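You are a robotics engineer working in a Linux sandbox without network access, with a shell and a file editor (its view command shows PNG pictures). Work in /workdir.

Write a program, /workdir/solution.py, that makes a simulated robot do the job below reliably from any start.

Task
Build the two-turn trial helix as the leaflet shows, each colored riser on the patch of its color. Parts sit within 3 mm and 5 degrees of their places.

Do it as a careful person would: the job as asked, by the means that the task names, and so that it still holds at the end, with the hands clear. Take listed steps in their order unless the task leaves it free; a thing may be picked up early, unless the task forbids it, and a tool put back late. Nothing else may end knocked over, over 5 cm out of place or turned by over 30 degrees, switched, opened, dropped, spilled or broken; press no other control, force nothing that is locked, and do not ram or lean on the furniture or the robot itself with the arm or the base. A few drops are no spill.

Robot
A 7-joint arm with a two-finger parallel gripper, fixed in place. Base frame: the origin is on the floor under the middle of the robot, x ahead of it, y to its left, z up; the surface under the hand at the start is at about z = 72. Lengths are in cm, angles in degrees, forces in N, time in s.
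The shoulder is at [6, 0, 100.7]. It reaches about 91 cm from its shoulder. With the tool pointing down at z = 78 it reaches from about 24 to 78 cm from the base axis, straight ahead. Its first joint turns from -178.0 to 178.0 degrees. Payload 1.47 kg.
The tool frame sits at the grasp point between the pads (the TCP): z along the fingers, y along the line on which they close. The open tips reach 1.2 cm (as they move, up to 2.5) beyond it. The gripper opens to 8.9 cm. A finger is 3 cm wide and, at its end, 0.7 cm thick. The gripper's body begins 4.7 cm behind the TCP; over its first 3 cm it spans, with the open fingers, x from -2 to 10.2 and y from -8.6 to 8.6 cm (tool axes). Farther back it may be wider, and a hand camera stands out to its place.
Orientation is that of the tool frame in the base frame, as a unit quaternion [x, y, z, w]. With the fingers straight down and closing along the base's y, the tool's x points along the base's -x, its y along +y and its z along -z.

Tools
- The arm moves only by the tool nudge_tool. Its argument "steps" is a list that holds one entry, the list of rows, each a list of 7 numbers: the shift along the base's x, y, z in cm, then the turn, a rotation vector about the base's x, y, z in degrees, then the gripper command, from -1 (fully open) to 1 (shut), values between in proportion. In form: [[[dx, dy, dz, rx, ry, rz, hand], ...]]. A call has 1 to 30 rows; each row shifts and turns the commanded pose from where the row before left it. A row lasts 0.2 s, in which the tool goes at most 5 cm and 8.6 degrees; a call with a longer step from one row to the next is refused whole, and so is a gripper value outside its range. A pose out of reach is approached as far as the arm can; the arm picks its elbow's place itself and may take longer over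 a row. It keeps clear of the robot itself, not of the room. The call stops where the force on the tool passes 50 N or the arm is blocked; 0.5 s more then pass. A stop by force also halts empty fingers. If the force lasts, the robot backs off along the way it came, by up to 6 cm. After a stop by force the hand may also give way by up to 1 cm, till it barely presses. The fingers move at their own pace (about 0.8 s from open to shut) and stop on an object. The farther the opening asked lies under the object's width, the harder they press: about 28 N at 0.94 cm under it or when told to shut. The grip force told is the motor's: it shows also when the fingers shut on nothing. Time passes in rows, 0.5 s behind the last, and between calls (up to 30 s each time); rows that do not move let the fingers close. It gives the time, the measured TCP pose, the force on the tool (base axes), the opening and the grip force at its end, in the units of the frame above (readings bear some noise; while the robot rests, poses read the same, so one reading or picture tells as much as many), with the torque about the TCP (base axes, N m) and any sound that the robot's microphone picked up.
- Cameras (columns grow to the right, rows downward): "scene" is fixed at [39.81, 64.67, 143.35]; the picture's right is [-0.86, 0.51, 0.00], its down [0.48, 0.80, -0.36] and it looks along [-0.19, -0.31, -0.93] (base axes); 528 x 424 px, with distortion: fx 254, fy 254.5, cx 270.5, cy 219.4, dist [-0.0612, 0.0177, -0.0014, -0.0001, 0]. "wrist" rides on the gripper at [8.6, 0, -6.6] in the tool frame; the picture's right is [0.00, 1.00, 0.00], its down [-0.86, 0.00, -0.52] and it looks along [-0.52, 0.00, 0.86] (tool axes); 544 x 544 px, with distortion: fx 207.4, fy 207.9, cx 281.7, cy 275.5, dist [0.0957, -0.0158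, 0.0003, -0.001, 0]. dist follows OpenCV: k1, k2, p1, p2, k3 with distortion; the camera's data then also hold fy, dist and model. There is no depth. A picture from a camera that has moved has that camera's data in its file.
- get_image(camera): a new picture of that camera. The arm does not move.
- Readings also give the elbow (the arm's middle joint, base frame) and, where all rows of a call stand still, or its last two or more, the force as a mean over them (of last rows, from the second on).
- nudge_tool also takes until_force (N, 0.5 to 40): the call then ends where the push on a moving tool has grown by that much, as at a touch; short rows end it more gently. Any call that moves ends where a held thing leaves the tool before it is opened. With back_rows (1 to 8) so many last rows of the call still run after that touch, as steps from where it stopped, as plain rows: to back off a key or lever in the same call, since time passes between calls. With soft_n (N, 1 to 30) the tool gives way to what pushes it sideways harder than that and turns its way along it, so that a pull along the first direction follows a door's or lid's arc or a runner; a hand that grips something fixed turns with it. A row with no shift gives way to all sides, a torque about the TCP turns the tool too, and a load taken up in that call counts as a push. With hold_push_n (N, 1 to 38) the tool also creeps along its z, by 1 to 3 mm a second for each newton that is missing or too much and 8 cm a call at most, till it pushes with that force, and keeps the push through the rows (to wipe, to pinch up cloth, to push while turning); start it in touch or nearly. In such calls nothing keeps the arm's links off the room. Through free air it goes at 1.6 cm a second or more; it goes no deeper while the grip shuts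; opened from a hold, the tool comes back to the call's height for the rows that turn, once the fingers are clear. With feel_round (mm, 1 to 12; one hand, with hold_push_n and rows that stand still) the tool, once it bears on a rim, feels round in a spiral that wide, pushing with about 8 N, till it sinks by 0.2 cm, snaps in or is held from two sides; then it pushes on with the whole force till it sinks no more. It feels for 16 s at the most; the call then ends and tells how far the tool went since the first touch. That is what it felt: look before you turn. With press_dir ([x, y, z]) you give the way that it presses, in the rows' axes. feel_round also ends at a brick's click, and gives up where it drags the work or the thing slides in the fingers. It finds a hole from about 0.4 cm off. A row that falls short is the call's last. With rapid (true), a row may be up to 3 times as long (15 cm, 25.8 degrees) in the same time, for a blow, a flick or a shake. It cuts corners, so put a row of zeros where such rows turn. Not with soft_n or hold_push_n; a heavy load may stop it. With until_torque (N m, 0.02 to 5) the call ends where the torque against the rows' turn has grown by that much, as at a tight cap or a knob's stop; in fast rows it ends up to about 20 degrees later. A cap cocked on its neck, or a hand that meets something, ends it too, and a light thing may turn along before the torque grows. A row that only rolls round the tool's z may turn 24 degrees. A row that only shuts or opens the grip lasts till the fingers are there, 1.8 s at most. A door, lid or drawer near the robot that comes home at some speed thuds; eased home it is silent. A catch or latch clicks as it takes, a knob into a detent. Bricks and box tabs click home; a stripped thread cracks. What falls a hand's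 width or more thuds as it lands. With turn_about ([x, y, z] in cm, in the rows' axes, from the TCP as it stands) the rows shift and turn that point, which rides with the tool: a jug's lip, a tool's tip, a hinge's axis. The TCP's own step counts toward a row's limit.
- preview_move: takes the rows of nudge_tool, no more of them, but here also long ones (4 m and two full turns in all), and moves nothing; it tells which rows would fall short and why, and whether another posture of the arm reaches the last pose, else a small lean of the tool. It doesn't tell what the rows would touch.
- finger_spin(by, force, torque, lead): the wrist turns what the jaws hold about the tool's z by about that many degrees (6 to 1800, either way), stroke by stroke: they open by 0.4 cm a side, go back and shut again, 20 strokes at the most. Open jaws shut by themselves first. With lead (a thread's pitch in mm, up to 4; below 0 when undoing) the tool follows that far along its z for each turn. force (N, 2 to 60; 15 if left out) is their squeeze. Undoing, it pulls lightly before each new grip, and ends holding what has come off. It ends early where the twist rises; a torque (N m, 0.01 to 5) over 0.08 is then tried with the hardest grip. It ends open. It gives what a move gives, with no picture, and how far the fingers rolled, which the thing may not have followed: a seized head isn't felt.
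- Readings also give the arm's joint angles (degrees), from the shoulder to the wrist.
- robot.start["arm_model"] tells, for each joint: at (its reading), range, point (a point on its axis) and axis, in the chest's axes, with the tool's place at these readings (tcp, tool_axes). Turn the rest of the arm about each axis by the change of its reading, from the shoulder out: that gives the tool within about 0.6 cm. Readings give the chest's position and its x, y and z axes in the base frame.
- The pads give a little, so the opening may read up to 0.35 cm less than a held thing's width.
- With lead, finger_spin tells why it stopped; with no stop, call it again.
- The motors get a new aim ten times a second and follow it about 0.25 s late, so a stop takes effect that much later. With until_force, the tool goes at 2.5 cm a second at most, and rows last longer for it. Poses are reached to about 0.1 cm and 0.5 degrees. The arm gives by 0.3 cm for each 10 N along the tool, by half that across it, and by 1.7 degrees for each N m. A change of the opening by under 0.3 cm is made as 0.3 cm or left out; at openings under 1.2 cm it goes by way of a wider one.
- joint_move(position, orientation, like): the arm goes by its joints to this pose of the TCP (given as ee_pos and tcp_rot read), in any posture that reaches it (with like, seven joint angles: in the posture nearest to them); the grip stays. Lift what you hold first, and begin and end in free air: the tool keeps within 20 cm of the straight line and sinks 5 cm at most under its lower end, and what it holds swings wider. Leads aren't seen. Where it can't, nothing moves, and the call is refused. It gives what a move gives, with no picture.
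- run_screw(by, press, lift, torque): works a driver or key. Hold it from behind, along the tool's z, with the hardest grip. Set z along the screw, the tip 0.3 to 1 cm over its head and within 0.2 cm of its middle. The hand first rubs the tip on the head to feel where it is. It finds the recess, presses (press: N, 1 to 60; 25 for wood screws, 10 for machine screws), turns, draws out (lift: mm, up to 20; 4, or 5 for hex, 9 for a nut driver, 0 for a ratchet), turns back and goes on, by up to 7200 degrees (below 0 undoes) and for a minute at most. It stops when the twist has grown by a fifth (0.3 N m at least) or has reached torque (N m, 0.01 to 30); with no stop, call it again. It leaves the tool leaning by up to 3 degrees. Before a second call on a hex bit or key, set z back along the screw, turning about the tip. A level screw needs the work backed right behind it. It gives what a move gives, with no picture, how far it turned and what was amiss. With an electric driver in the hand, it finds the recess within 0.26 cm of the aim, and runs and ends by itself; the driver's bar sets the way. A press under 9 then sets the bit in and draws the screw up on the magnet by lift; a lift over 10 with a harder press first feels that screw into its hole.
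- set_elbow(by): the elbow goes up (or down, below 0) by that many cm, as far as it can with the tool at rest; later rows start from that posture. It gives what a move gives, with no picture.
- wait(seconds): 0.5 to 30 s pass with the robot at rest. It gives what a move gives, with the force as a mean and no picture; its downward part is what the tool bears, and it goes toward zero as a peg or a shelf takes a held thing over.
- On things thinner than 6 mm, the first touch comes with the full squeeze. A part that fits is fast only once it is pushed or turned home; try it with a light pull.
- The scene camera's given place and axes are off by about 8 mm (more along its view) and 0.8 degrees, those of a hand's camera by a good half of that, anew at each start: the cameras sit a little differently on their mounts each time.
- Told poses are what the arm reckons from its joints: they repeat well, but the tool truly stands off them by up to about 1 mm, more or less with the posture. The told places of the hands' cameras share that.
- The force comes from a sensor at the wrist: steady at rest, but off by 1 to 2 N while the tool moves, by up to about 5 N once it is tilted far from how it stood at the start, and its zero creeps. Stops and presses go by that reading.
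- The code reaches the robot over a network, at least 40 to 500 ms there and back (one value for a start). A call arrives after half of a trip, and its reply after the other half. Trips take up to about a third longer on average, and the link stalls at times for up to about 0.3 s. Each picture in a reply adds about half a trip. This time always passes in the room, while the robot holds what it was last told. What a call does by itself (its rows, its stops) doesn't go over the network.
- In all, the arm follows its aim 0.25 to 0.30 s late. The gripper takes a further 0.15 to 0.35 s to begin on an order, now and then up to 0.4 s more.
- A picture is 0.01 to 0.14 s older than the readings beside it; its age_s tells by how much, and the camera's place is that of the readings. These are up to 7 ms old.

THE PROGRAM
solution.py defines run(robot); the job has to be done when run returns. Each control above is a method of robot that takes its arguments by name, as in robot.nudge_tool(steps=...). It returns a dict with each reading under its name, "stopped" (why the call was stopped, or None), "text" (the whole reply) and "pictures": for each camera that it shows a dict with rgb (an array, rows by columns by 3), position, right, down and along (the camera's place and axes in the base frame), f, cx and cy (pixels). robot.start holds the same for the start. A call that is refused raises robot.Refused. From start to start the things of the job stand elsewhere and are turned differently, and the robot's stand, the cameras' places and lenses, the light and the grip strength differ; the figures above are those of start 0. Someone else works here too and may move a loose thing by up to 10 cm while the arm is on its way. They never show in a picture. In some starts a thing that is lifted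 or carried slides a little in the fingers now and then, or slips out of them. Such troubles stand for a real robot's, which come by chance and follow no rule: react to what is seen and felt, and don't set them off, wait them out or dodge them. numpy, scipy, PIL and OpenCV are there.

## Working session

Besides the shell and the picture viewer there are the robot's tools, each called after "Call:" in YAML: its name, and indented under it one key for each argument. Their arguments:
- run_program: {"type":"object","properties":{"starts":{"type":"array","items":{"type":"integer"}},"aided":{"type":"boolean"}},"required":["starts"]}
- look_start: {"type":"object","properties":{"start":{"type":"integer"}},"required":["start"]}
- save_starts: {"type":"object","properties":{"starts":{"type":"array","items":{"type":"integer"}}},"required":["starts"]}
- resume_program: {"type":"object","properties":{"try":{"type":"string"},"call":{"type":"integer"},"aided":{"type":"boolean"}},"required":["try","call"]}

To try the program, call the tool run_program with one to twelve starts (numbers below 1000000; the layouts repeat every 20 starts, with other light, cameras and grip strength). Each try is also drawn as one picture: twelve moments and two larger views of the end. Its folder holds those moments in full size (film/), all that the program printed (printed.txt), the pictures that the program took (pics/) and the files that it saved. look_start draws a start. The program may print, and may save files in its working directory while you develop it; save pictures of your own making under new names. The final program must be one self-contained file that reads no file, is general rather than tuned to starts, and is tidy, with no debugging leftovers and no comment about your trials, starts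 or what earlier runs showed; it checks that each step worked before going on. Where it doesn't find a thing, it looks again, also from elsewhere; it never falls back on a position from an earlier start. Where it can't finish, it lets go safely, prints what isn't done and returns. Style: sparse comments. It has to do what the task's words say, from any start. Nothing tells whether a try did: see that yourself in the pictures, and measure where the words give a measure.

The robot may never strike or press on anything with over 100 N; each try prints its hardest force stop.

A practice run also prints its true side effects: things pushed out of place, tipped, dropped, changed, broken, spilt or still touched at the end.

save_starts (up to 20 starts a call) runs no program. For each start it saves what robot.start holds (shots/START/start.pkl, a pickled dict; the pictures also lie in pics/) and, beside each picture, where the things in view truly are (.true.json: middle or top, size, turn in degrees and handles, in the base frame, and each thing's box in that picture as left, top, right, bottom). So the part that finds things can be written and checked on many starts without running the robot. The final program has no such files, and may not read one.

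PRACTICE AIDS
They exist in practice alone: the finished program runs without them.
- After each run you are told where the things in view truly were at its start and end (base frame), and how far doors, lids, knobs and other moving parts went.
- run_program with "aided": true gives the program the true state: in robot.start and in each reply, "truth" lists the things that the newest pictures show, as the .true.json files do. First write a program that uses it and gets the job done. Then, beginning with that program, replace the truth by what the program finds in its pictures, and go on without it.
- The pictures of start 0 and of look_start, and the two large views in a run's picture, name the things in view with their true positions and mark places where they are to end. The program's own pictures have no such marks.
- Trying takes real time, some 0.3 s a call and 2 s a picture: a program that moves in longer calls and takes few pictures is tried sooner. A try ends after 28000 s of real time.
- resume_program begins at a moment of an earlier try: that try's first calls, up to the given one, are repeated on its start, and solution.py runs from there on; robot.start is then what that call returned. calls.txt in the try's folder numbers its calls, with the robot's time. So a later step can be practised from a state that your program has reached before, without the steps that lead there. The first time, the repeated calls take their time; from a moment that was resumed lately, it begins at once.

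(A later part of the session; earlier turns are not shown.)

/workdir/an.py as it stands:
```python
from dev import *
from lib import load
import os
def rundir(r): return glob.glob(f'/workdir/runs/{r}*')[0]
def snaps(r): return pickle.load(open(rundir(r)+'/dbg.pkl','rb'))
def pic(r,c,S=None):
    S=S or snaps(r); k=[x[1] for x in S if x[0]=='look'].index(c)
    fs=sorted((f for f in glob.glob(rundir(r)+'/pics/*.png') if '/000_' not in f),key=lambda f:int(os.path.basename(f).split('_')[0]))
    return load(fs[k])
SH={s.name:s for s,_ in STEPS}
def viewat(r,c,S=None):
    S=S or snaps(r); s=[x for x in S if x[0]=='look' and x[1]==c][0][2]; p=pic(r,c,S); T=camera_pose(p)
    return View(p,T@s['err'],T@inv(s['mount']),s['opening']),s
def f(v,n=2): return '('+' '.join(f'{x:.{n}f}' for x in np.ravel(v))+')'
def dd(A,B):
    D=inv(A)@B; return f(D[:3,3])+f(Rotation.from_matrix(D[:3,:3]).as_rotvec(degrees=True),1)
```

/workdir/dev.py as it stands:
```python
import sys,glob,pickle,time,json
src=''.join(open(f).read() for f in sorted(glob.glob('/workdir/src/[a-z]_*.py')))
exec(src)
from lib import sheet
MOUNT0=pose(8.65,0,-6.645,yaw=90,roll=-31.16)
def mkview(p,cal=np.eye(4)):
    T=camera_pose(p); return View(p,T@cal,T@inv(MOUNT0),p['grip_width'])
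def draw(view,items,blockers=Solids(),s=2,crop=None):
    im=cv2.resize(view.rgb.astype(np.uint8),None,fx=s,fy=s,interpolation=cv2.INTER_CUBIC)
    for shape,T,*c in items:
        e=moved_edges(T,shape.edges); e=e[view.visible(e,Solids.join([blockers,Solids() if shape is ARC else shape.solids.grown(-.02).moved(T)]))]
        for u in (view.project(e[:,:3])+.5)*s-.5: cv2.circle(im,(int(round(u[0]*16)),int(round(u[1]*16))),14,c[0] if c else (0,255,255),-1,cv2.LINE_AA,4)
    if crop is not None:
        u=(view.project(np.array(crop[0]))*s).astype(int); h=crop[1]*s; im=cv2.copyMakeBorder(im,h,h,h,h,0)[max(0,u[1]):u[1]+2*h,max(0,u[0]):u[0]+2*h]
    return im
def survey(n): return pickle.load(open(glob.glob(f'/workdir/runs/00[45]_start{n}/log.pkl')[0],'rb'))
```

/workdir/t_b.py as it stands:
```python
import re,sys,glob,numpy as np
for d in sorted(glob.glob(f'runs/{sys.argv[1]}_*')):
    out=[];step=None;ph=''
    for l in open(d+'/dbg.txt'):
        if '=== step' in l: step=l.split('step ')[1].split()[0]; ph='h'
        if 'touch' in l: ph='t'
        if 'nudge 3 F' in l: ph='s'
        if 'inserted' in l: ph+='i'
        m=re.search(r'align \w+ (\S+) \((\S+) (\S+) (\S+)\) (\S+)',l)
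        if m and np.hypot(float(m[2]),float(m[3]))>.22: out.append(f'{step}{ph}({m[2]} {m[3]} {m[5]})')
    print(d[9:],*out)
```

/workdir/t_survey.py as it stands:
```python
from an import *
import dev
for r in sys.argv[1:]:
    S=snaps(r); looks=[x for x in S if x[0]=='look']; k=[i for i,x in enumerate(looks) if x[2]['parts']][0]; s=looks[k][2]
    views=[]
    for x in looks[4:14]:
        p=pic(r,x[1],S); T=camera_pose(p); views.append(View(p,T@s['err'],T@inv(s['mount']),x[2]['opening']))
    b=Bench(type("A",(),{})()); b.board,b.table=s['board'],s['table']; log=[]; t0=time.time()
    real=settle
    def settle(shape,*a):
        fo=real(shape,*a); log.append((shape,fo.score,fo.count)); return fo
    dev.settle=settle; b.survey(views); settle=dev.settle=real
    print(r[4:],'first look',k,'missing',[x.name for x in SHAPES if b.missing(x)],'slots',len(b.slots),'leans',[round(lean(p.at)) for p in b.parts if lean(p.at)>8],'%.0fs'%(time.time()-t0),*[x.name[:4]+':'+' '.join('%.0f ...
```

Call:
run_program:
  starts: [59,53,60,62,43,47,50,71,52,49,56,44]

```text
start 59: the program ran to its end; ended at 1042 s after 651 calls; force stops 0; side effects: none; picture: runs/019_start59/film.png
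truly, at the start (base frame, cm): helix baseboard middle [36.7, 36.7, 72.8], turned -46.0 degrees; red riser middle [28.8, 45.1, 74.3], turned 44.0 degrees; yellow riser middle [28.4, 28.8, 74.8], turned -46.0 degrees; green riser middle [45.4, 45.0, 75.4], turned -46.0 degrees; blue riser middle [44.7, 28.4, 75.9], turned 44.0 degrees; arch riser middle [-3.9, 55.0, 75.2], turned 34.0 degrees; arch riser middle [6.4, 50.2, 75.5], turned 45.0 degrees; arch riser middle [41.2, 10.4, 75.2], turned -116.0 degrees; arch riser middle [48.8, 7.8, 75.5], turned 45.0 degrees; arch riser middle [54.8, 1.8, 75.5], turned 45.0 degrees; roadbed arc middle [12.2, 56.1, 74.2], turned -45.0 degrees; roadbed arc middle [54.7, 13.6, 74.2], turned -45.0 degrees; roadbed arc middle [16.5, 60.4, 74.2], turned -45.0 degrees; roadbed arc middle [59.0, 18.0, 74.2], turned -45.0 degrees; roadbed arc middle [20.9, 64.7, 74.2], turned -45.0 degrees; roadbed arc middle [63.3, 22.3, 74.2], turned -45.0 degrees
truly, at the end (base frame, cm): helix baseboard middle [37.2, 35.8, 72.8], turned -46.0 degrees; red riser middle [25.2, 36.1, 74.3], turned -1.0 degrees; yellow riser middle [36.9, 23.9, 74.8], turned -91.0 degrees; green riser middle [49.2, 35.6, 75.4], turned 179.0 degrees; blue riser middle [37.5, 47.8, 75.9], turned 89.0 degrees; arch riser middle [25.3, 36.1, 81.6], turned -1.0 degrees; arch riser middle [49.2, 35.6, 79.4], turned -1.0 degrees; arch riser middle [37.5, 47.9, 80.5], turned -91.0 degrees; arch riser middle [25.2, 36.1, 77.2], turned -1.0 degrees; arch riser middle [36.9, 23.9, 78.3], turned 89.0 degrees; roadbed arc middle [44.7, 43.1, 77.5], turned -46.0 degrees; roadbed arc middle [30.0, 43.4, 83.0], turned 44.0 degrees; roadbed arc middle [29.7, 28.6, 79.7], turned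 134.0 degrees; roadbed arc middle [44.8, 43.2, 81.9], turned -46.0 degrees; roadbed arc middle [29.9, 43.4, 78.6], turned 44.0 degrees; roadbed arc middle [44.5, 28.3, 80.8], turned -136.0 degrees
The helix is built.

start 53: the program ran to its end; ended at 830 s after 592 calls; force stops 0; side effects: none; picture: runs/019_start53/film.png
truly, at the start (base frame, cm): helix baseboard middle [42.2, 31.5, 72.8], turned -47.0 degrees; red riser middle [34.4, 39.9, 74.3], turned 43.0 degrees; yellow riser middle [33.7, 23.7, 74.8], turned -47.0 degrees; green riser middle [51.0, 39.6, 75.4], turned -47.0 degrees; blue riser middle [50.0, 23.0, 75.9], turned 43.0 degrees; arch riser middle [4.0, 48.7, 75.5], turned -108.0 degrees; arch riser middle [10.4, 44.9, 75.5], turned 46.0 degrees; arch riser middle [53.1, 1.2, 75.5], turned -122.0 degrees; arch riser middle [58.2, -2.1, 75.5], turned 52.0 degrees; arch riser middle [61.4, -9.5, 75.5], turned -26.0 degrees; roadbed arc middle [16.2, 50.9, 74.2], turned -44.0 degrees; roadbed arc middle [63.3, 4.4, 74.2], turned -38.0 degrees; roadbed arc middle [20.5, 55.3, 74.2], turned -44.0 degrees; roadbed arc middle [67.0, 9.2, 74.2], turned -38.0 degrees; roadbed arc middle [24.7, 59.6, 74.2], turned -44.0 degrees; roadbed arc middle [70.8, 14.1, 74.2], turned -38.0 degrees
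truly, at the end (base frame, cm): helix baseboard middle [42.2, 31.5, 72.8], turned -47.0 degrees; red riser middle [30.2, 32.0, 74.3], turned -3.0 degrees; yellow riser middle [41.7, 19.5, 74.8], turned 88.0 degrees; green riser middle [54.2, 30.9, 75.4], turned -3.0 degrees; blue riser middle [42.7, 43.5, 75.9], turned 88.0 degrees; arch riser middle [30.2, 32.0, 77.2], turned 177.0 degrees; arch riser middle [54.2, 30.9, 79.4], turned -3.0 degrees; arch riser middle [30.3, 31.9, 81.6], turned 177.0 degrees; arch riser middle [42.7, 43.5, 80.5], turned 87.0 degrees; arch riser middle [41.7, 19.4, 78.3], turned 88.0 degrees; roadbed arc middle [49.9, 38.6, 81.9], turned -48.0 degrees; roadbed arc middle [50.0, 38.6, 77.5], turned -48.0 degrees; roadbed arc middle [49.3, 23.7, 80.8], turned -137.0 degrees; roadbed arc middle [34.5, 24.4, 79.7], turned 132.0 degrees; roadbed arc middle [34.5, 24.4, 75.3], turned 133.0 degrees; roadbed arc middle [35.2, 39.2, 78.6], turned 43.0 degrees
The helix is built.

start 60: the program ran to its end; ended at 944 s after 587 calls; force stops 0; side effects: none; picture: runs/019_start60/film.png
truly, at the start (base frame, cm): helix baseboard middle [42.8, 31.0, 72.8], turned -45.0 degrees; red riser middle [34.7, 39.1, 74.3], turned 45.0 degrees; yellow riser middle [34.7, 22.9, 74.8], turned -45.0 degrees; green riser middle [51.4, 39.4, 75.4], turned -45.0 degrees; blue riser middle [50.9, 22.8, 75.9], turned 45.0 degrees; arch riser middle [6.0, 48.1, 75.5], turned 50.0 degrees; arch riser middle [12.5, 42.6, 75.5], turned 50.0 degrees; arch riser middle [48.7, 5.0, 75.5], turned 39.0 degrees; arch riser middle [55.9, 0.7, 75.5], turned 45.0 degrees; arch riser middle [60.8, -9.6, 75.2], turned -166.0 degrees; roadbed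 arc middle [17.9, 48.9, 74.2], turned -40.0 degrees; roadbed arc middle [61.7, 6.6, 74.2], turned -45.0 degrees; roadbed arc middle [21.8, 53.5, 74.2], turned -40.0 degrees; roadbed arc middle [66.0, 10.9, 74.2], turned -45.0 degrees; roadbed arc middle [25.8, 58.2, 74.2], turned -40.0 degrees; roadbed arc middle [70.3, 15.2, 74.2], turned -45.0 degrees
truly, at the end (base frame, cm): helix baseboard middle [42.2, 30.6, 72.8], turned -45.0 degrees; red riser middle [30.1, 30.6, 74.3], turned 1.0 degrees; yellow riser middle [42.3, 18.7, 74.8], turned 90.0 degrees; green riser middle [54.2, 30.7, 75.4], turned 1.0 degrees; blue riser middle [42.1, 42.7, 75.9], turned 90.0 degrees; arch riser middle [42.2, 42.7, 80.5], turned 90.0 degrees; arch riser middle [42.3, 18.7, 78.3], turned 90.0 degrees; arch riser middle [30.2, 30.6, 77.2], turned 1.0 degrees; arch riser middle [54.3, 30.7, 79.4], turned 1.0 degrees; arch riser middle [30.2, 30.7, 81.6], turned -179.0 degrees; roadbed arc middle [49.7, 23.3, 76.4], turned -135.0 degrees; roadbed arc middle [34.9, 23.3, 79.7], turned 136.0 degrees; roadbed arc middle [34.7, 38.1, 78.6], turned 45.0 degrees; roadbed arc middle [34.7, 38.1, 83.0], turned 45.0 degrees; roadbed arc middle [49.6, 38.2, 77.5], turned -45.0 degrees; roadbed arc middle [49.7, 38.2, 81.9], turned -45.0 degrees
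The helix is built.

start 62: the program ran to its end; ended at 856 s after 576 calls; force stops 0; side effects: none; picture: runs/019_start62/film.png
truly, at the start (base frame, cm): helix baseboard middle [43.9, 30.3, 72.8], turned -44.0 degrees; red riser middle [35.6, 38.3, 74.3], turned 46.0 degrees; yellow riser middle [36.0, 22.0, 74.8], turned -44.0 degrees; green riser middle [52.2, 39.0, 75.4], turned -44.0 degrees; blue riser middle [52.2, 22.4, 75.9], turned 46.0 degrees; arch riser middle [2.9, 55.0, 75.2], turned 22.0 degrees; arch riser middle [9.7, 42.5, 75.2], turned -121.0 degrees; arch riser middle [49.8, 6.7, 75.5], turned 45.0 degrees; arch riser middle [57.9, -2.2, 75.5], turned -148.0 degrees; arch riser middle [63.9, -8.5, 75.2], turned -8.0 degrees; roadbed arc middle [19.3, 49.0, 74.2], turned -45.0 degrees; roadbed arc middle [61.7, 6.6, 74.2], turned -45.0 degrees; roadbed arc middle [23.6, 53.3, 74.2], turned -45.0 degrees; roadbed arc middle [66.0, 10.9, 74.2], turned -45.0 degrees; roadbed arc middle [27.9, 57.6, 74.2], turned -45.0 degrees; roadbed arc middle [70.3, 15.2, 74.2], turned -45.0 degrees
truly, at the end (base frame, cm): helix baseboard middle [43.9, 30.3, 72.8], turned -44.0 degrees; red riser middle [31.9, 30.1, 74.3], turned 1.0 degrees; yellow riser middle [44.2, 18.3, 74.8], turned 91.0 degrees; green riser middle [55.9, 30.6, 75.4], turned 1.0 degrees; blue riser middle [43.7, 42.4, 75.9], turned 91.0 degrees; arch riser middle [32.0, 30.2, 81.6], turned 1.0 degrees; arch riser middle [43.7, 42.4, 80.5], turned -89.0 degrees; arch riser middle [44.2, 18.3, 78.3], turned 91.0 degrees; arch riser middle [32.0, 30.1, 77.2], turned -179.0 degrees; arch riser middle [55.9, 30.7, 79.4], turned 2.0 degrees; roadbed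 arc middle [36.4, 37.7, 83.0], turned 46.0 degrees; roadbed arc middle [36.4, 37.7, 78.6], turned 47.0 degrees; roadbed arc middle [51.2, 38.0, 81.9], turned -44.0 degrees; roadbed arc middle [51.6, 23.1, 80.8], turned -133.0 degrees; roadbed arc middle [51.5, 23.1, 76.4], turned -134.0 degrees; roadbed arc middle [36.7, 22.8, 79.7], turned 136.0 degrees
The helix is built.

start 43: the program ran to its end; ended at 984 s after 662 calls; force stops 0; side effects: none; picture: runs/019_start43/film.png
truly, at the start (base frame, cm): helix baseboard middle [43.1, 37.5, 72.8], turned -45.0 degrees; red riser middle [35.0, 45.6, 74.3], turned 45.0 degrees; yellow riser middle [35.0, 29.4, 74.8], turned -45.0 degrees; green riser middle [51.6, 46.0, 75.4], turned -45.0 degrees; blue riser middle [51.3, 29.4, 75.9], turned 45.0 degrees; arch riser middle [2.2, 56.9, 75.2], turned -53.0 degrees; arch riser middle [14.5, 46.1, 75.5], turned -165.0 degrees; arch riser middle [50.6, 12.1, 75.5], turned 47.0 degrees; arch riser middle [55.3, 2.4, 75.2], turned -125.0 degrees; arch riser middle [63.0, 0.5, 75.5], turned 47.0 degrees; roadbed arc middle [19.5, 56.6, 74.2], turned -48.0 degrees; roadbed arc middle [62.5, 12.4, 74.2], turned -43.0 degrees; roadbed arc middle [24.0, 60.7, 74.2], turned -48.0 degrees; roadbed arc middle [66.6, 16.8, 74.2], turned -43.0 degrees; roadbed arc middle [28.5, 64.8, 74.2], turned -48.0 degrees; roadbed arc middle [70.8, 21.3, 74.2], turned -43.0 degrees
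truly, at the end (base frame, cm): helix baseboard middle [43.4, 36.8, 72.8], turned -45.0 degrees; yellow riser middle [43.5, 24.8, 74.8], turned 90.0 degrees; green riser middle [55.5, 36.9, 75.4], turned 0.0 degrees; blue riser middle [43.3, 48.8, 75.9], turned 90.0 degrees; arch riser middle [43.4, 48.8, 80.5], turned -89.0 degrees; arch riser middle [55.5, 36.9, 79.4], turned -180.0 degrees; arch riser middle [31.4, 36.7, 77.2], turned 0.0 degrees; arch riser middle [31.4, 36.7, 81.6], turned -179.0 degrees; arch riser middle [43.5, 24.8, 78.3], turned 90.0 degrees; roadbed arc middle [51.0, 29.5, 80.8], turned -135.0 degrees; roadbed arc middle [36.0, 44.2, 83.0], turned 45.0 degrees; roadbed arc middle [36.1, 29.4, 79.7], turned 135.0 degrees; roadbed arc middle [50.9, 44.3, 81.9], turned -44.0 degrees; roadbed arc middle [50.8, 44.3, 77.5], turned -44.0 degrees; roadbed arc middle [36.1, 29.4, 75.3], turned 136.0 degrees; roadbed arc middle [36.0, 44.2, 78.6], turned 45.0 degrees
Trying again: the part has slipped out of the fingers.
The helix is built.

start 47: the program ran to its end; ended at 1130 s after 668 calls; force stops 0; side effects: none; picture: runs/019_start47/film.png
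truly, at the start (base frame, cm): helix baseboard middle [47.8, 33.9, 72.8], turned -47.0 degrees; red riser middle [39.9, 42.2, 74.3], turned 43.0 degrees; yellow riser middle [39.4, 26.0, 74.8], turned -47.0 degrees; green riser middle [56.5, 42.1, 75.4], turned -47.0 degrees; blue riser middle [55.6, 25.5, 75.9], turned 43.0 degrees; arch riser middle [9.9, 64.2, 75.2], turned -17.0 degrees; arch riser middle [5.2, 54.1, 75.2], turned -23.0 degrees; arch riser middle [53.4, 10.3, 75.5], turned 45.0 degrees; arch riser middle [57.1, 2.7, 75.5], turned -61.0 degrees; arch riser middle [66.0, -2.3, 75.5], turned 108.0 degrees; roadbed arc middle [21.4, 53.4, 74.2], turned -45.0 degrees; roadbed arc middle [65.3, 10.1, 74.2], turned -45.0 degrees; roadbed arc middle [25.7, 57.7, 74.2], turned -45.0 degrees; roadbed arc middle [69.6, 14.4, 74.2], turned -45.0 degrees; roadbed arc middle [30.0, 62.1, 74.2], turned -45.0 degrees; roadbed arc middle [73.9, 18.8, 74.2], turned -45.0 degrees
truly, at the end (base frame, cm): helix baseboard middle [46.9, 34.0, 72.8], turned -47.0 degrees; yellow riser middle [46.5, 22.0, 74.8], turned 88.0 degrees; green riser middle [58.8, 33.6, 75.4], turned -1.0 degrees; blue riser middle [47.2, 46.0, 75.9], turned 88.0 degrees; arch riser middle [34.8, 34.5, 81.6], turned -2.0 degrees; arch riser middle [47.2, 46.1, 80.5], turned -92.0 degrees; arch riser middle [34.9, 34.4, 77.2], turned -2.0 degrees; arch riser middle [46.5, 22.0, 78.3], turned 88.0 degrees; arch riser middle [58.9, 33.6, 79.4], turned 179.0 degrees; roadbed arc middle [39.7, 41.7, 78.6], turned 43.0 degrees; roadbed arc middle [39.7, 41.8, 83.0], turned 43.0 degrees; roadbed arc middle [54.1, 26.4, 80.8], turned -137.0 degrees; roadbed arc middle [54.5, 41.2, 81.9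], turned -47.0 degrees; roadbed arc middle [39.2, 26.9, 79.7], turned 133.0 degrees; roadbed arc middle [54.1, 26.3, 76.4], turned -137.0 degrees; roadbed arc middle [39.3, 26.8, 75.3], turned 133.0 degrees
Trying again: the fingers missed the feeder terminal.
Trying again: the feeder terminal is no longer in its place.
The helix is built.

start 50: the program ran to its end; ended at 841 s after 586 calls; force stops 0; side effects: none; picture: runs/019_start50/film.png
truly, at the start (base frame, cm): helix baseboard middle [51.0, 29.9, 72.8], turned -45.0 degrees; red riser middle [42.9, 38.0, 74.3], turned 45.0 degrees; yellow riser middle [42.8, 21.8, 74.8], turned -45.0 degrees; green riser middle [59.5, 38.3, 75.4], turned -45.0 degrees; blue riser middle [59.1, 21.7, 75.9], turned 45.0 degrees; arch riser middle [24.6, 33.0, 75.5], turned -47.0 degrees; arch riser middle [20.1, 42.1, 75.5], turned 43.0 degrees; arch riser middle [56.9, 6.7, 75.5], turned 45.0 degrees; arch riser middle [62.9, 0.7, 75.5], turned 45.0 degrees; arch riser middle [66.3, -8.1, 75.2], turned 73.0 degrees; roadbed arc middle [26.2, 47.7, 74.2], turned -47.0 degrees; roadbed arc middle [68.8, 6.6, 74.2], turned -45.0 degrees; roadbed arc middle [30.7, 51.9, 74.2], turned -47.0 degrees; roadbed arc middle [73.1, 10.9, 74.2], turned -45.0 degrees; roadbed arc middle [35.1, 56.0, 74.2], turned -47.0 degrees; roadbed arc middle [77.4, 15.2, 74.2], turned -45.0 degrees
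truly, at the end (base frame, cm): helix baseboard middle [51.0, 29.9, 72.8], turned -45.0 degrees; red riser middle [39.1, 30.0, 74.3], turned 1.0 degrees; yellow riser middle [51.0, 17.9, 74.8], turned 90.0 degrees; green riser middle [63.1, 29.9, 75.4], turned 0.0 degrees; blue riser middle [51.1, 42.0, 75.9], turned 90.0 degrees; arch riser middle [51.1, 42.0, 80.5], turned -90.0 degrees; arch riser middle [39.1, 30.0, 77.2], turned 1.0 degrees; arch riser middle [51.0, 17.9, 78.3], turned 90.0 degrees; arch riser middle [63.1, 29.9, 79.4], turned 0.0 degrees; arch riser middle [39.1, 30.0, 81.6], turned 1.0 degrees; roadbed arc middle [58.5, 22.5, 76.4], turned -135.0 degrees; roadbed arc middle [58.5, 22.5, 80.8], turned -135.0 degrees; roadbed arc middle [43.7, 37.4, 78.6], turned 45.0 degrees; roadbed arc middle [43.7, 22.5, 79.7], turned 135.0 degrees; roadbed arc middle [58.5, 37.3, 77.5], turned -45.0 degrees; roadbed arc middle [58.5, 37.4, 81.9], turned -45.0 degrees
The helix is built.

start 71: the program ran to its end; ended at 910 s after 579 calls; force stops 0; side effects: none; picture: runs/019_start71/film.png
truly, at the start (base frame, cm): helix baseboard middle [46.7, 34.0, 72.8], turned -45.0 degrees; red riser middle [38.5, 42.1, 74.3], turned 45.0 degrees; yellow riser middle [38.5, 25.8, 74.8], turned -45.0 degrees; green riser middle [55.1, 42.4, 75.4], turned -45.0 degrees; blue riser middle [54.8, 25.8, 75.9], turned 45.0 degrees; arch riser middle [11.2, 62.8, 75.2], turned 21.0 degrees; arch riser middle [11.5, 46.4, 75.5], turned 92.0 degrees; arch riser middle [53.4, 10.3, 75.5], turned 45.0 degrees; arch riser middle [59.4, 4.3, 75.5], turned 45.0 degrees; arch riser middle [62.2, -3.7, 75.5], turned -24.0 degrees; roadbed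 arc middle [21.6, 51.6, 74.2], turned -46.0 degrees; roadbed arc middle [65.3, 10.1, 74.2], turned -45.0 degrees; roadbed arc middle [25.9, 55.9, 74.2], turned -46.0 degrees; roadbed arc middle [69.6, 14.4, 74.2], turned -45.0 degrees; roadbed arc middle [30.3, 60.1, 74.2], turned -46.0 degrees; roadbed arc middle [73.9, 18.8, 74.2], turned -45.0 degrees
truly, at the end (base frame, cm): helix baseboard middle [46.7, 34.0, 72.8], turned -45.0 degrees; red riser middle [34.7, 34.0, 74.3], turned 1.0 degrees; yellow riser middle [46.7, 22.0, 74.8], turned 90.0 degrees; green riser middle [58.7, 34.0, 75.4], turned 0.0 degrees; blue riser middle [46.7, 46.0, 75.9], turned 90.0 degrees; arch riser middle [34.8, 33.9, 81.6], turned 1.0 degrees; arch riser middle [34.8, 34.0, 77.2], turned 1.0 degrees; arch riser middle [58.7, 34.0, 79.4], turned 0.0 degrees; arch riser middle [46.7, 46.1, 80.5], turned 90.0 degrees; arch riser middle [46.8, 22.0, 78.3], turned 90.0 degrees; roadbed arc middle [39.3, 41.4, 83.0], turned 46.0 degrees; roadbed arc middle [54.1, 41.4, 77.5], turned -45.0 degrees; roadbed arc middle [54.2, 41.4, 81.9], turned -45.0 degrees; roadbed arc middle [54.2, 26.5, 76.4], turned -135.0 degrees; roadbed arc middle [54.2, 26.6, 80.8], turned -135.0 degrees; roadbed arc middle [39.3, 41.4, 78.6], turned 45.0 degrees
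The helix is built.

start 52: the program ran to its end; ended at 976 s after 616 calls; force stops 0; side effects: none; picture: runs/019_start52/film.png
truly, at the start (base frame, cm): helix baseboard middle [46.1, 26.2, 72.8], turned -42.0 degrees; red riser middle [37.5, 33.9, 74.3], turned 48.0 degrees; yellow riser middle [38.3, 17.6, 74.8], turned -42.0 degrees; green riser middle [54.1, 35.0, 75.4], turned -42.0 degrees; blue riser middle [54.6, 18.4, 75.9], turned 48.0 degrees; arch riser middle [10.5, 43.2, 75.5], turned 47.0 degrees; arch riser middle [14.7, 59.3, 75.2], turned 97.0 degrees; arch riser middle [53.4, 3.2, 75.5], turned 45.0 degrees; arch riser middle [57.8, -4.9, 75.5], turned 5.0 degrees; arch riser middle [65.4, -8.8, 75.5], turned 45.0 degrees; roadbed arc middle [23.3, 45.4, 74.2], turned -43.0 degrees; roadbed arc middle [65.3, 3.1, 74.2], turned -45.0 degrees; roadbed arc middle [27.5, 49.8, 74.2], turned -43.0 degrees; roadbed arc middle [69.6, 7.4, 74.2], turned -45.0 degrees; roadbed arc middle [31.6, 54.3, 74.2], turned -43.0 degrees; roadbed arc middle [73.9, 11.7, 74.2], turned -45.0 degrees
truly, at the end (base frame, cm): helix baseboard middle [45.7, 25.5, 72.8], turned -42.0 degrees; red riser middle [33.8, 24.8, 74.3], turned 3.0 degrees; yellow riser middle [46.5, 13.6, 74.8], turned 93.0 degrees; green riser middle [57.7, 26.3, 75.4], turned 3.0 degrees; blue riser middle [45.0, 37.5, 75.9], turned 93.0 degrees; arch riser middle [57.8, 26.3, 79.4], turned 3.0 degrees; arch riser middle [33.8, 24.8, 81.6], turned 3.0 degrees; arch riser middle [46.5, 13.6, 78.3], turned 93.0 degrees; arch riser middle [33.8, 24.8, 77.2], turned 3.0 degrees; arch riser middle [45.0, 37.6, 80.5], turned 93.0 degrees; roadbed arc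 middle [37.9, 32.5, 78.6], turned 49.0 degrees; roadbed arc middle [53.6, 18.6, 80.8], turned -131.0 degrees; roadbed arc middle [52.7, 33.4, 77.5], turned -41.0 degrees; roadbed arc middle [38.9, 17.6, 79.7], turned 139.0 degrees; roadbed arc middle [53.6, 18.6, 76.4], turned -131.0 degrees; roadbed arc middle [52.8, 33.5, 81.9], turned -41.0 degrees
Trying again: the part has slipped out of the fingers.
The helix is built.

start 49: the program ran to its end; ended at 881 s after 579 calls; force stops 0; side effects: none; picture: runs/019_start49/film.png
truly, at the start (base frame, cm): helix baseboard middle [48.0, 33.5, 72.8], turned 47.0 degrees; red riser middle [40.1, 25.1, 74.3], turned 137.0 degrees; yellow riser middle [56.3, 25.6, 74.8], turned 47.0 degrees; green riser middle [39.3, 41.7, 75.4], turned 47.0 degrees; blue riser middle [55.9, 41.8, 75.9], turned 137.0 degrees; arch riser middle [10.7, 56.7, 75.2], turned -13.0 degrees; arch riser middle [19.9, 46.4, 75.2], turned -117.0 degrees; arch riser middle [58.1, 12.3, 75.5], turned 42.0 degrees; arch riser middle [62.4, 6.9, 75.5], turned -120.0 degrees; arch riser middle [69.6, -0.2, 75.5], turned 42.0 degrees; roadbed arc middle [28.6, 55.9, 74.2], turned -46.0 degrees; roadbed arc middle [70.0, 11.6, 74.2], turned -48.0 degrees; roadbed arc middle [33.0, 60.1, 74.2], turned -46.0 degrees; roadbed arc middle [74.5, 15.8, 74.2], turned -48.0 degrees; roadbed arc middle [37.4, 64.3, 74.2], turned -46.0 degrees; roadbed arc middle [79.0, 19.9, 74.2], turned -48.0 degrees
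truly, at the end (base frame, cm): helix baseboard middle [48.1, 33.5, 72.8], turned 47.0 degrees; red riser middle [48.4, 21.5, 74.3], turned -88.0 degrees; yellow riser middle [60.1, 33.9, 74.8], turned 2.0 degrees; green riser middle [47.7, 45.5, 75.4], turned 91.0 degrees; blue riser middle [36.1, 33.2, 75.9], turned -179.0 degrees; arch riser middle [48.4, 21.6, 81.6], turned -88.0 degrees; arch riser middle [36.1, 33.2, 80.5], turned -179.0 degrees; arch riser middle [47.7, 45.6, 79.4], turned 91.0 degrees; arch riser middle [60.1, 33.9, 78.3], turned -178.0 degrees; arch riser middle [48.4, 21.6, 77.2], turned 91.0 degrees; roadbed arc middle [55.7, 26.3, 75.3], turned -134.0 degrees; roadbed arc middle [40.5, 40.8, 77.5], turned 47.0 degrees; roadbed arc middle [40.8, 25.9, 78.6], turned 137.0 degrees; roadbed arc middle [55.3, 41.2, 76.4], turned -43.0 degrees; roadbed arc middle [55.7, 26.4, 79.7], turned -133.0 degrees; roadbed arc middle [55.3, 41.2, 80.8], turned -43.0 degrees
The helix is built.

start 56: the program ran to its end; ended at 1034 s after 608 calls; force stops 0; side effects: none; picture: runs/019_start56/film.png
truly, at the start (base frame, cm): helix baseboard middle [50.2, 37.5, 72.8], turned -45.0 degrees; red riser middle [42.1, 45.6, 74.3], turned 45.0 degrees; yellow riser middle [42.1, 29.4, 74.8], turned -45.0 degrees; green riser middle [58.7, 46.0, 75.4], turned -45.0 degrees; blue riser middle [58.3, 29.4, 75.9], turned 45.0 degrees; arch riser middle [12.5, 60.0, 75.2], turned -93.0 degrees; arch riser middle [19.0, 48.9, 75.5], turned -100.0 degrees; arch riser middle [56.8, 13.6, 75.5], turned 44.0 degrees; arch riser middle [62.8, 7.5, 75.5], turned 44.0 degrees; arch riser middle [67.3, -1.0, 75.5], turned -68.0 degrees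; roadbed arc middle [27.8, 57.0, 74.2], turned -45.0 degrees; roadbed arc middle [68.7, 13.3, 74.2], turned -46.0 degrees; roadbed arc middle [32.1, 61.3, 74.2], turned -45.0 degrees; roadbed arc middle [73.1, 17.6, 74.2], turned -46.0 degrees; roadbed arc middle [36.4, 65.6, 74.2], turned -45.0 degrees; roadbed arc middle [77.4, 21.8, 74.2], turned -46.0 degrees
truly, at the end (base frame, cm): helix baseboard middle [50.4, 37.2, 72.8], turned -44.0 degrees; yellow riser middle [50.6, 25.2, 74.8], turned 90.0 degrees; green riser middle [62.3, 37.3, 75.4], turned 1.0 degrees; blue riser middle [50.2, 49.2, 75.9], turned 91.0 degrees; arch riser middle [38.5, 37.1, 81.6], turned -178.0 degrees; arch riser middle [38.5, 37.1, 77.2], turned -178.0 degrees; arch riser middle [50.6, 25.2, 78.3], turned 90.0 degrees; arch riser middle [62.4, 37.4, 79.4], turned 1.0 degrees; arch riser middle [50.3, 49.2, 80.5], turned 91.0 degrees; roadbed arc middle [57.9, 29.9, 76.4], turned -134.0 degrees; roadbed arc middle [43.1, 29.7, 79.7], turned 136.0 degrees; roadbed arc middle [43.1, 29.7, 75.3], turned 136.0 degrees; roadbed arc middle [42.9, 44.5, 78.6], turned 46.0 degrees; roadbed arc middle [57.9, 29.9, 80.8], turned -134.0 degrees; roadbed arc middle [57.7, 44.7, 77.5], turned -44.0 degrees; roadbed arc middle [43.0, 44.5, 83.0], turned 46.0 degrees
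The helix is built.

start 44: the program ran to its end; ended at 955 s after 649 calls; force stops 0; side effects: none; picture: runs/019_start44/film.png
truly, at the start (base frame, cm): helix baseboard middle [49.2, 23.1, 72.8], turned -44.0 degrees; red riser middle [40.8, 31.0, 74.3], turned 46.0 degrees; yellow riser middle [41.2, 14.8, 74.8], turned -44.0 degrees; green riser middle [57.4, 31.8, 75.4], turned -44.0 degrees; blue riser middle [57.5, 15.2, 75.9], turned 46.0 degrees; arch riser middle [13.6, 41.2, 75.5], turned 45.0 degrees; arch riser middle [19.6, 35.1, 75.5], turned 45.0 degrees; arch riser middle [56.9, -0.3, 75.5], turned 45.0 degrees; arch riser middle [61.6, -6.6, 75.5], turned -67.0 degrees; arch riser middle [67.0, -14.9, 75.2], turned -142.0 degrees; roadbed arc middle [25.5, 41.0, 74.2], turned -45.0 degrees; roadbed arc middle [68.8, -0.5, 74.2], turned -45.0 degrees; roadbed arc middle [29.8, 45.2, 74.2], turned -45.0 degrees; roadbed arc middle [73.1, 3.8, 74.2], turned -45.0 degrees; roadbed arc middle [34.2, 49.5, 74.2], turned -45.0 degrees; roadbed arc middle [77.4, 8.2, 74.2], turned -45.0 degrees
truly, at the end (base frame, cm): helix baseboard middle [48.9, 22.5, 72.8], turned -44.0 degrees; red riser middle [36.9, 22.2, 74.3], turned 1.0 degrees; yellow riser middle [49.2, 10.5, 74.8], turned 91.0 degrees; green riser middle [60.9, 22.8, 75.4], turned 1.0 degrees; blue riser middle [48.6, 34.5, 75.9], turned 91.0 degrees; arch riser middle [49.2, 10.6, 78.3], turned 92.0 degrees; arch riser middle [36.9, 22.3, 77.2], turned 1.0 degrees; arch riser middle [48.6, 34.5, 80.5], turned 91.0 degrees; arch riser middle [60.9, 22.8, 79.4], turned 1.0 degrees; arch riser middle [37.0, 22.3, 81.6], turned -179.0 degrees; roadbed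 arc middle [41.4, 29.8, 83.0], turned 46.0 degrees; roadbed arc middle [41.3, 29.8, 78.6], turned 46.0 degrees; roadbed arc middle [56.2, 30.2, 81.9], turned -44.0 degrees; roadbed arc middle [56.1, 30.1, 77.5], turned -43.0 degrees; roadbed arc middle [56.5, 15.3, 76.4], turned -134.0 degrees; roadbed arc middle [41.7, 14.9, 79.7], turned 136.0 degrees
Trying again: the part has slipped out of the fingers.
The helix is built.
```

View /workdir/runs/019_start59/film.png

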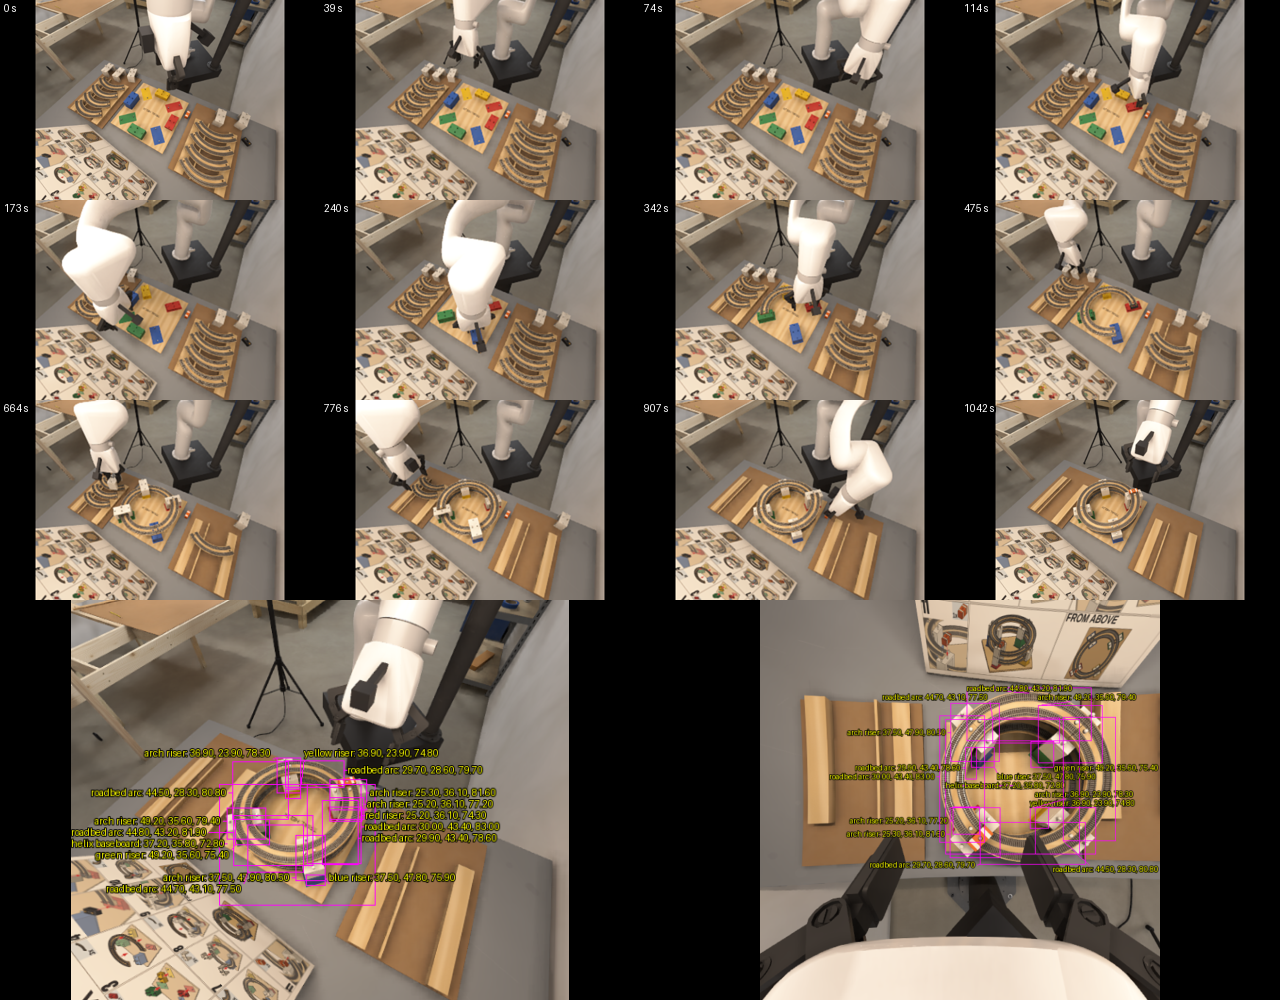

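```bash
cd /workdir; ls runs/019_start59 runs/019_start59/film; for r in runs/019*; do echo "$r $(grep -c '!!!' $r/dbg.txt) $(grep -c PARK $r/dbg.txt) $(tail -1 $r/dbg.txt)"; grep -h '!!!\|RECOGNISE.* 0\.[6-9]\|gone' $r/dbg.txt | cut -c1-150; done; python3 t_b.py 019
```

```text
runs/019_start59:
calls.txt
dbg.pkl
dbg.txt
film
film.png
pics
printed.txt
solution.py

runs/019_start59/film:
00_0s.png
01_39s.png
02_74s.png
03_114s.png
04_173s.png
05_240s.png
06_342s.png
07_475s.png
08_664s.png
09_776s.png
10_907s.png
11_1042s.png
runs/019_start43 1 1 [662   984s] open [] real 782 cpu 77
[585   867s] !!! insert the part has slipped out of the fingers
[610   892s]   RECOGNISE track bumper 0.87/579 (-11.4 12.3 1.7) up (-0.00 -0.01 1.00)
runs/019_start44 1 0 [649   955s] open [] real 762 cpu 68
[353   533s] !!! insert the part has slipped out of the fingers
[383   567s]   RECOGNISE arch riser 0.81/641 (-5.0 -11.2 4.4) up (0.19 0.44 0.88)
runs/019_start47 2 1 [666  1129s] open [] real 878 cpu 84
[242   424s] !!! pick the fingers missed the feeder terminal
[252   441s] !!! inspect the feeder terminal is no longer in its place
[275   470s]   RECOGNISE feeder terminal 0.76/636 (-9.7 30.6 1.5) up (0.00 -0.02 1.00)
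[281   492s]   RECOGNISE feeder terminal 0.69/160 (-9.7 30.6 1.4) up (0.01 -0.04 1.00)
runs/019_start49 0 0 [579   881s] open [] real 701 cpu 62
runs/019_start50 0 0 [586   841s] open [] real 699 cpu 52
[ 57    81s]   RECOGNISE feeder terminal 0.75/377 (-8.2 46.3 0.9) up (0.01 -0.00 1.00)
runs/019_start52 1 0 [616   976s] open [] real 754 cpu 65
[116   193s] !!! insert the part has slipped out of the fingers
[135   216s]   RECOGNISE green riser 0.89/436 (8.7 -4.9 2.7) up (0.00 -0.00 1.00)
runs/019_start53 0 0 [592   830s] open [] real 648 cpu 52
runs/019_start56 0 1 [608  1034s] open [] real 784 cpu 59
[ 56    92s]   RECOGNISE blue riser 0.74/330 (-0.0 -11.5 3.3) up (-0.00 0.00 1.00)
[ 56    92s]   RECOGNISE arch riser 0.75/427 (-12.3 -30.1 2.8) up (-0.01 0.00 1.00)
runs/019_start59 0 2 [651  1042s] open [] real 820 cpu 60
[ 46    73s]   RECOGNISE track bumper 0.90/336 (-7.8 16.5 0.9) up (-0.00 -1.00 0.01)
runs/019_start60 0 0 [587   944s] open [] real 713 cpu 49
runs/019_start62 0 0 [576   856s] open [] real 679 cpu 54
runs/019_start71 0 0 [579   910s] open [] real 709 cpu 54
start43 0si(0.28 -0.74 0.18)
start44 3si(-0.30 -0.63 0.01)
start47 3si(-0.87 0.12 -0.07)
start49
start50
start52 0si(-0.34 -0.78 0.67)
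start53
start56 8si(0.19 -0.52 0.58)
start59 1si(0.05 -0.34 -1.00) 8si(0.07 -0.66 0.77)
start60 0si(0.10 -0.99 0.91) 2si(-0.73 0.39 -0.33)
start62
start71
```

```bash
cd /workdir && cat t_b.py; sed -n '1,45p' runs/019_start60/dbg.txt | cut -c1-190; echo; sed -n '3,22p' runs/019_start43/dbg.txt | cut -c1-190
```

```text
import re,sys,glob,numpy as np
for d in sorted(glob.glob(f'runs/{sys.argv[1]}_*')):
    out=[];step=None;ph=''
    for l in open(d+'/dbg.txt'):
        if '=== step' in l: step=l.split('step ')[1].split()[0]; ph='h'
        if 'touch' in l: ph='t'
        if 'nudge 3 F' in l: ph='s'
        if 'inserted' in l: ph+='i'
        m=re.search(r'align \w+ (\S+) \((\S+) (\S+) (\S+)\) (\S+)',l)
        if m and np.hypot(float(m[2]),float(m[3]))>.22: out.append(f'{step}{ph}({m[2]} {m[3]} {m[5]})')
    print(d[9:],*out)
[ 20    41s] calibrate True (-0.35 -0.44 0.39)(-0.1 0.1 0.1) board (42.91 31.02 72.89)
[ 54    85s] calibrate True (-0.34 -0.46 0.34)(-0.2 -0.0 0.2) board (42.92 31.02 72.94)
[ 54    85s] survey: missing [] slots 8
[ 54    85s] === step 0 red riser
[ 62   100s]   inspect 0.92 (-0.03 -0.00 -0.00)(0.0 -0.3 -0.0) lean 0.1 at (-0.0 11.5 0.9)
[ 62   100s]   hold red ri 0.7 (-0.0 0.0 0.5) leans 0 0 w 4.0 
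[ 67   108s]   picked w 4.0
[ 71   114s]   in hand 0.95/52 (-0.00 -0.02 -0.03)(-0.0 0.0 -0.1)
[ 71   114s]   align True 0.91 (-0.04 -0.01 -0.00) -0.01
[ 71   114s]   seat vs nominal (0.00 0.00 0.00)(0.0 0.0 -0.0) | part vs seat (-0.05 -0.06 3.33)(0.2 0.3 0.2)
[ 73   115s]   in hand 0.96/52 (0.01 0.00 0.01)(0.0 -0.1 -0.0)
[ 73   115s]   align True 0.87 (0.01 0.01 -0.00) 0.01
[ 73   115s]   seat vs nominal (0.00 0.00 0.00)(0.0 0.0 -0.0) | part vs seat (0.05 0.01 1.24)(-0.1 -0.1 -0.3)
[ 75   119s]    nudge 13 F (-0.3 0.0 0.4) w 4.0 z 76.52 stopped in row 8: touch 
[ 76   121s]    nudge 9 F (0.3 -0.1 -0.3) w 4.0 z 76.52 stopped in row 4: touch 
[ 77   138s]    nudge 3 F (8.5 3.0 7.2) w 4.0 z 75.64  
[ 78   138s]   in hand 0.92/52 (-0.02 -0.00 0.15)(-0.1 0.6 0.2)
[ 78   138s]   inserted (0.02 -0.97 -0.05)(0.4 0.0 -0.2)
[ 82   144s]   align True 0.92 (0.10 -0.99 -0.01) 0.91
[ 82   144s]   confirm (-0.03 -0.01 0.00)(-0.0 -0.1 -0.2) 0.93/70
[ 82   144s] === step 1 yellow riser
[ 88   152s]   inspect 0.89 (-0.67 0.43 -0.02)(-0.1 -0.1 0.7) lean 0.1 at (-11.9 -0.7 0.9)
[ 88   152s]   hold yellow 0.7 (0.0 0.0 1.2) leans 0 0 w 4.0 
[ 93   160s]   picked w 4.0
[ 97   169s]   in hand 0.89/58 (0.00 0.02 -0.04)(0.1 -0.2 -0.0)
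[ 97   169s]   align True 0.90 (0.03 0.02 0.01) 0.04
[ 97   169s]   seat vs nominal (0.00 0.00 0.00)(0.0 0.0 0.0) | part vs seat (0.06 -0.03 3.28)(-0.2 -0.2 0.1)
[ 99   170s]   in hand 0.92/58 (-0.00 -0.00 -0.00)(-0.0 0.0 0.0)
[ 99   170s]   align True 0.83 (0.00 -0.02 0.01) -0.02
[ 99   170s]   seat vs nominal (0.00 0.00 0.00)(0.0 0.0 0.0) | part vs seat (0.06 0.01 1.24)(0.2 0.1 -0.4)
[101   174s]    nudge 13 F (0.1 -0.1 0.5) w 4.0 z 77.26 stopped in row 7: touch 
[102   176s]    nudge 9 F (-0.3 -0.1 0.7) w 4.0 z 77.25 stopped in row 4: touch 
[103   178s]    nudge 3 F (-0.1 -0.4 0.7) w 4.0 z 76.57 stopped in row 3: it sank and bears again, or is held from two sides 
[104   178s]   in hand 0.90/58 (0.00 -0.00 0.00)(-0.1 -0.1 0.0)
[104   178s]   inserted (-0.01 0.00 0.01)(-0.3 -0.3 -0.0)
[108   183s]   align True 0.85 (-0.00 0.04 0.01) 0.01
[108   183s]   confirm (-0.01 0.02 -0.02)(-0.1 -0.0 -0.0) 0.89/76
[108   183s] === step 2 green riser
[117   198s]   inspect 0.86 (-0.32 0.35 -0.03)(-0.0 0.3 1.0) lean 0.2 at (11.6 -0.3 0.9)
[117   198s]   hold green  0.4 (0.0 0.0 2.3) leans 0 0 w 4.0 
[122   206s]   picked w 4.0
[126   212s]   in hand 0.94/63 (-0.04 0.01 0.00)(-0.2 -0.1 0.1)
[126   212s]   align True 0.77 (0.06 -0.02 -0.00) -0.03
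[126   212s]   seat vs nominal (0.00 0.00 0.00)(0.0 0.0 0.0) | part vs seat (0.12 0.02 3.28)(-0.0 -0.1 0.2)
[128   214s]   in hand 0.93/63 (0.00 -0.00 0.00)(-0.1 -0.0 0.0)

[ 51    75s] survey: missing [] slots 8
[ 51    75s] === step 0 red riser
[ 57    86s]   inspect 0.90 (-0.00 -0.01 0.02)(-0.0 -0.1 -0.1) lean 0.2 at (-0.0 11.5 0.9)
[ 57    86s]   hold red ri 0.7 (-0.0 0.0 0.5) leans 0 0 w 4.0 
[ 62    94s]   picked w 4.0
[ 67   100s]   in hand 0.92/51 (-0.08 -0.04 -0.08)(-0.2 0.8 0.0)
[ 67   100s]   align True 0.93 (-0.02 -0.03 0.01) -0.01
[ 67   100s]   seat vs nominal (-0.00 0.00 0.00)(0.0 0.0 -0.0) | part vs seat (-0.04 -0.02 3.18)(-0.1 0.8 -0.1)
[ 69   101s]   in hand 0.93/51 (0.00 -0.00 -0.00)(-0.0 0.0 0.0)
[ 69   101s]   align True 0.88 (0.01 -0.02 -0.01) 0.02
[ 69   101s]   seat vs nominal (-0.00 0.00 0.00)(0.0 0.0 -0.0) | part vs seat (0.00 -0.10 1.25)(-0.4 0.1 -0.1)
[ 71   104s]    nudge 13 F (-0.5 -0.4 0.0) w 4.0 z 76.57 stopped in row 8: touch 
[ 72   106s]    nudge 9 F (-0.5 -0.4 0.1) w 4.0 z 76.56 stopped in row 5: touch 
[ 73   123s]    nudge 3 F (2.9 6.4 4.5) w 4.0 z 75.8  
[ 74   123s]   in hand 0.94/51 (-0.03 0.01 0.02)(0.1 0.5 0.0)
[ 74   123s]   inserted (0.25 -0.84 -0.03)(1.0 0.4 0.1)
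[ 78   128s]   align True 0.90 (0.28 -0.74 0.01) 0.18
[ 78   128s]   confirm (0.02 -0.05 -0.02)(0.1 0.0 -0.1) 0.89/70
[ 78   128s] === step 1 yellow riser
[ 84   138s]   inspect 0.90 (-0.71 0.27 -0.03)(-0.2 -0.2 0.1) lean 0.1 at (-11.8 -0.7 0.8)
```

```bash
cd /workdir && export OMP_NUM_THREADS=1 OPENBLAS_NUM_THREADS=1; python3 t_survey.py 019_start56 019_start50 019_start59; head -12 runs/019_start56/dbg.txt | cut -c1-170
```

```text
start56 first look 14 missing [] slots 8 leans [] 6s road:66 72 58 62 69 73 65 64 red :80 yell:82 gree:81 blue:74 arch:75 82 82 77 88 trac:76 feed:76
start50 first look 14 missing [] slots 8 leans [] 5s road:71 67 72 78 71 74 80 73 red :85 yell:90 gree:85 blue:81 arch:82 84 83 89 79 trac:82 feed:75
start59 first look 14 missing [] slots 8 leans [90] 5s road:86 90 87 86 82 88 89 89 red :86 yell:90 gree:89 blue:88 arch:90 88 87 89 87 trac:90 feed:88
[ 24    47s] calibrate True (-0.23 -0.30 -0.18)(-0.0 0.4 -0.0) board (50.15 37.42 72.89)
[ 56    92s] calibrate True (-0.22 -0.28 -0.19)(0.0 0.3 0.2) board (50.15 37.41 72.91)
[ 56    92s]   RECOGNISE blue riser 0.74/330 (-0.0 -11.5 3.3) up (-0.00 0.00 1.00)
[ 56    92s]   RECOGNISE arch riser 0.75/427 (-12.3 -30.1 2.8) up (-0.01 0.00 1.00)
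[ 56    92s] survey: missing [] slots 8
[ 56    92s] === step 0 red riser
[ 62   105s]   inspect 0.89 (-0.03 0.01 -0.01)(0.0 -0.1 -0.1) lean 0.7 at (-0.0 11.5 0.8)
[ 62   105s]   hold red ri 0.7 (-0.0 0.0 0.5) leans 1 0 w 4.0 
[ 67   116s]   picked w 4.0
[ 72   122s]   in hand 0.80/52 (-0.10 -0.00 -0.08)(0.2 -0.1 -0.2)
[ 72   122s]   align True 0.89 (-0.03 -0.01 0.00) 0.03
[ 72   122s]   seat vs nominal (-0.00 0.00 0.00)(0.0 0.0 0.0) | part vs seat (-0.08 -0.04 3.24)(-0.2 -0.1 -0.1)
```

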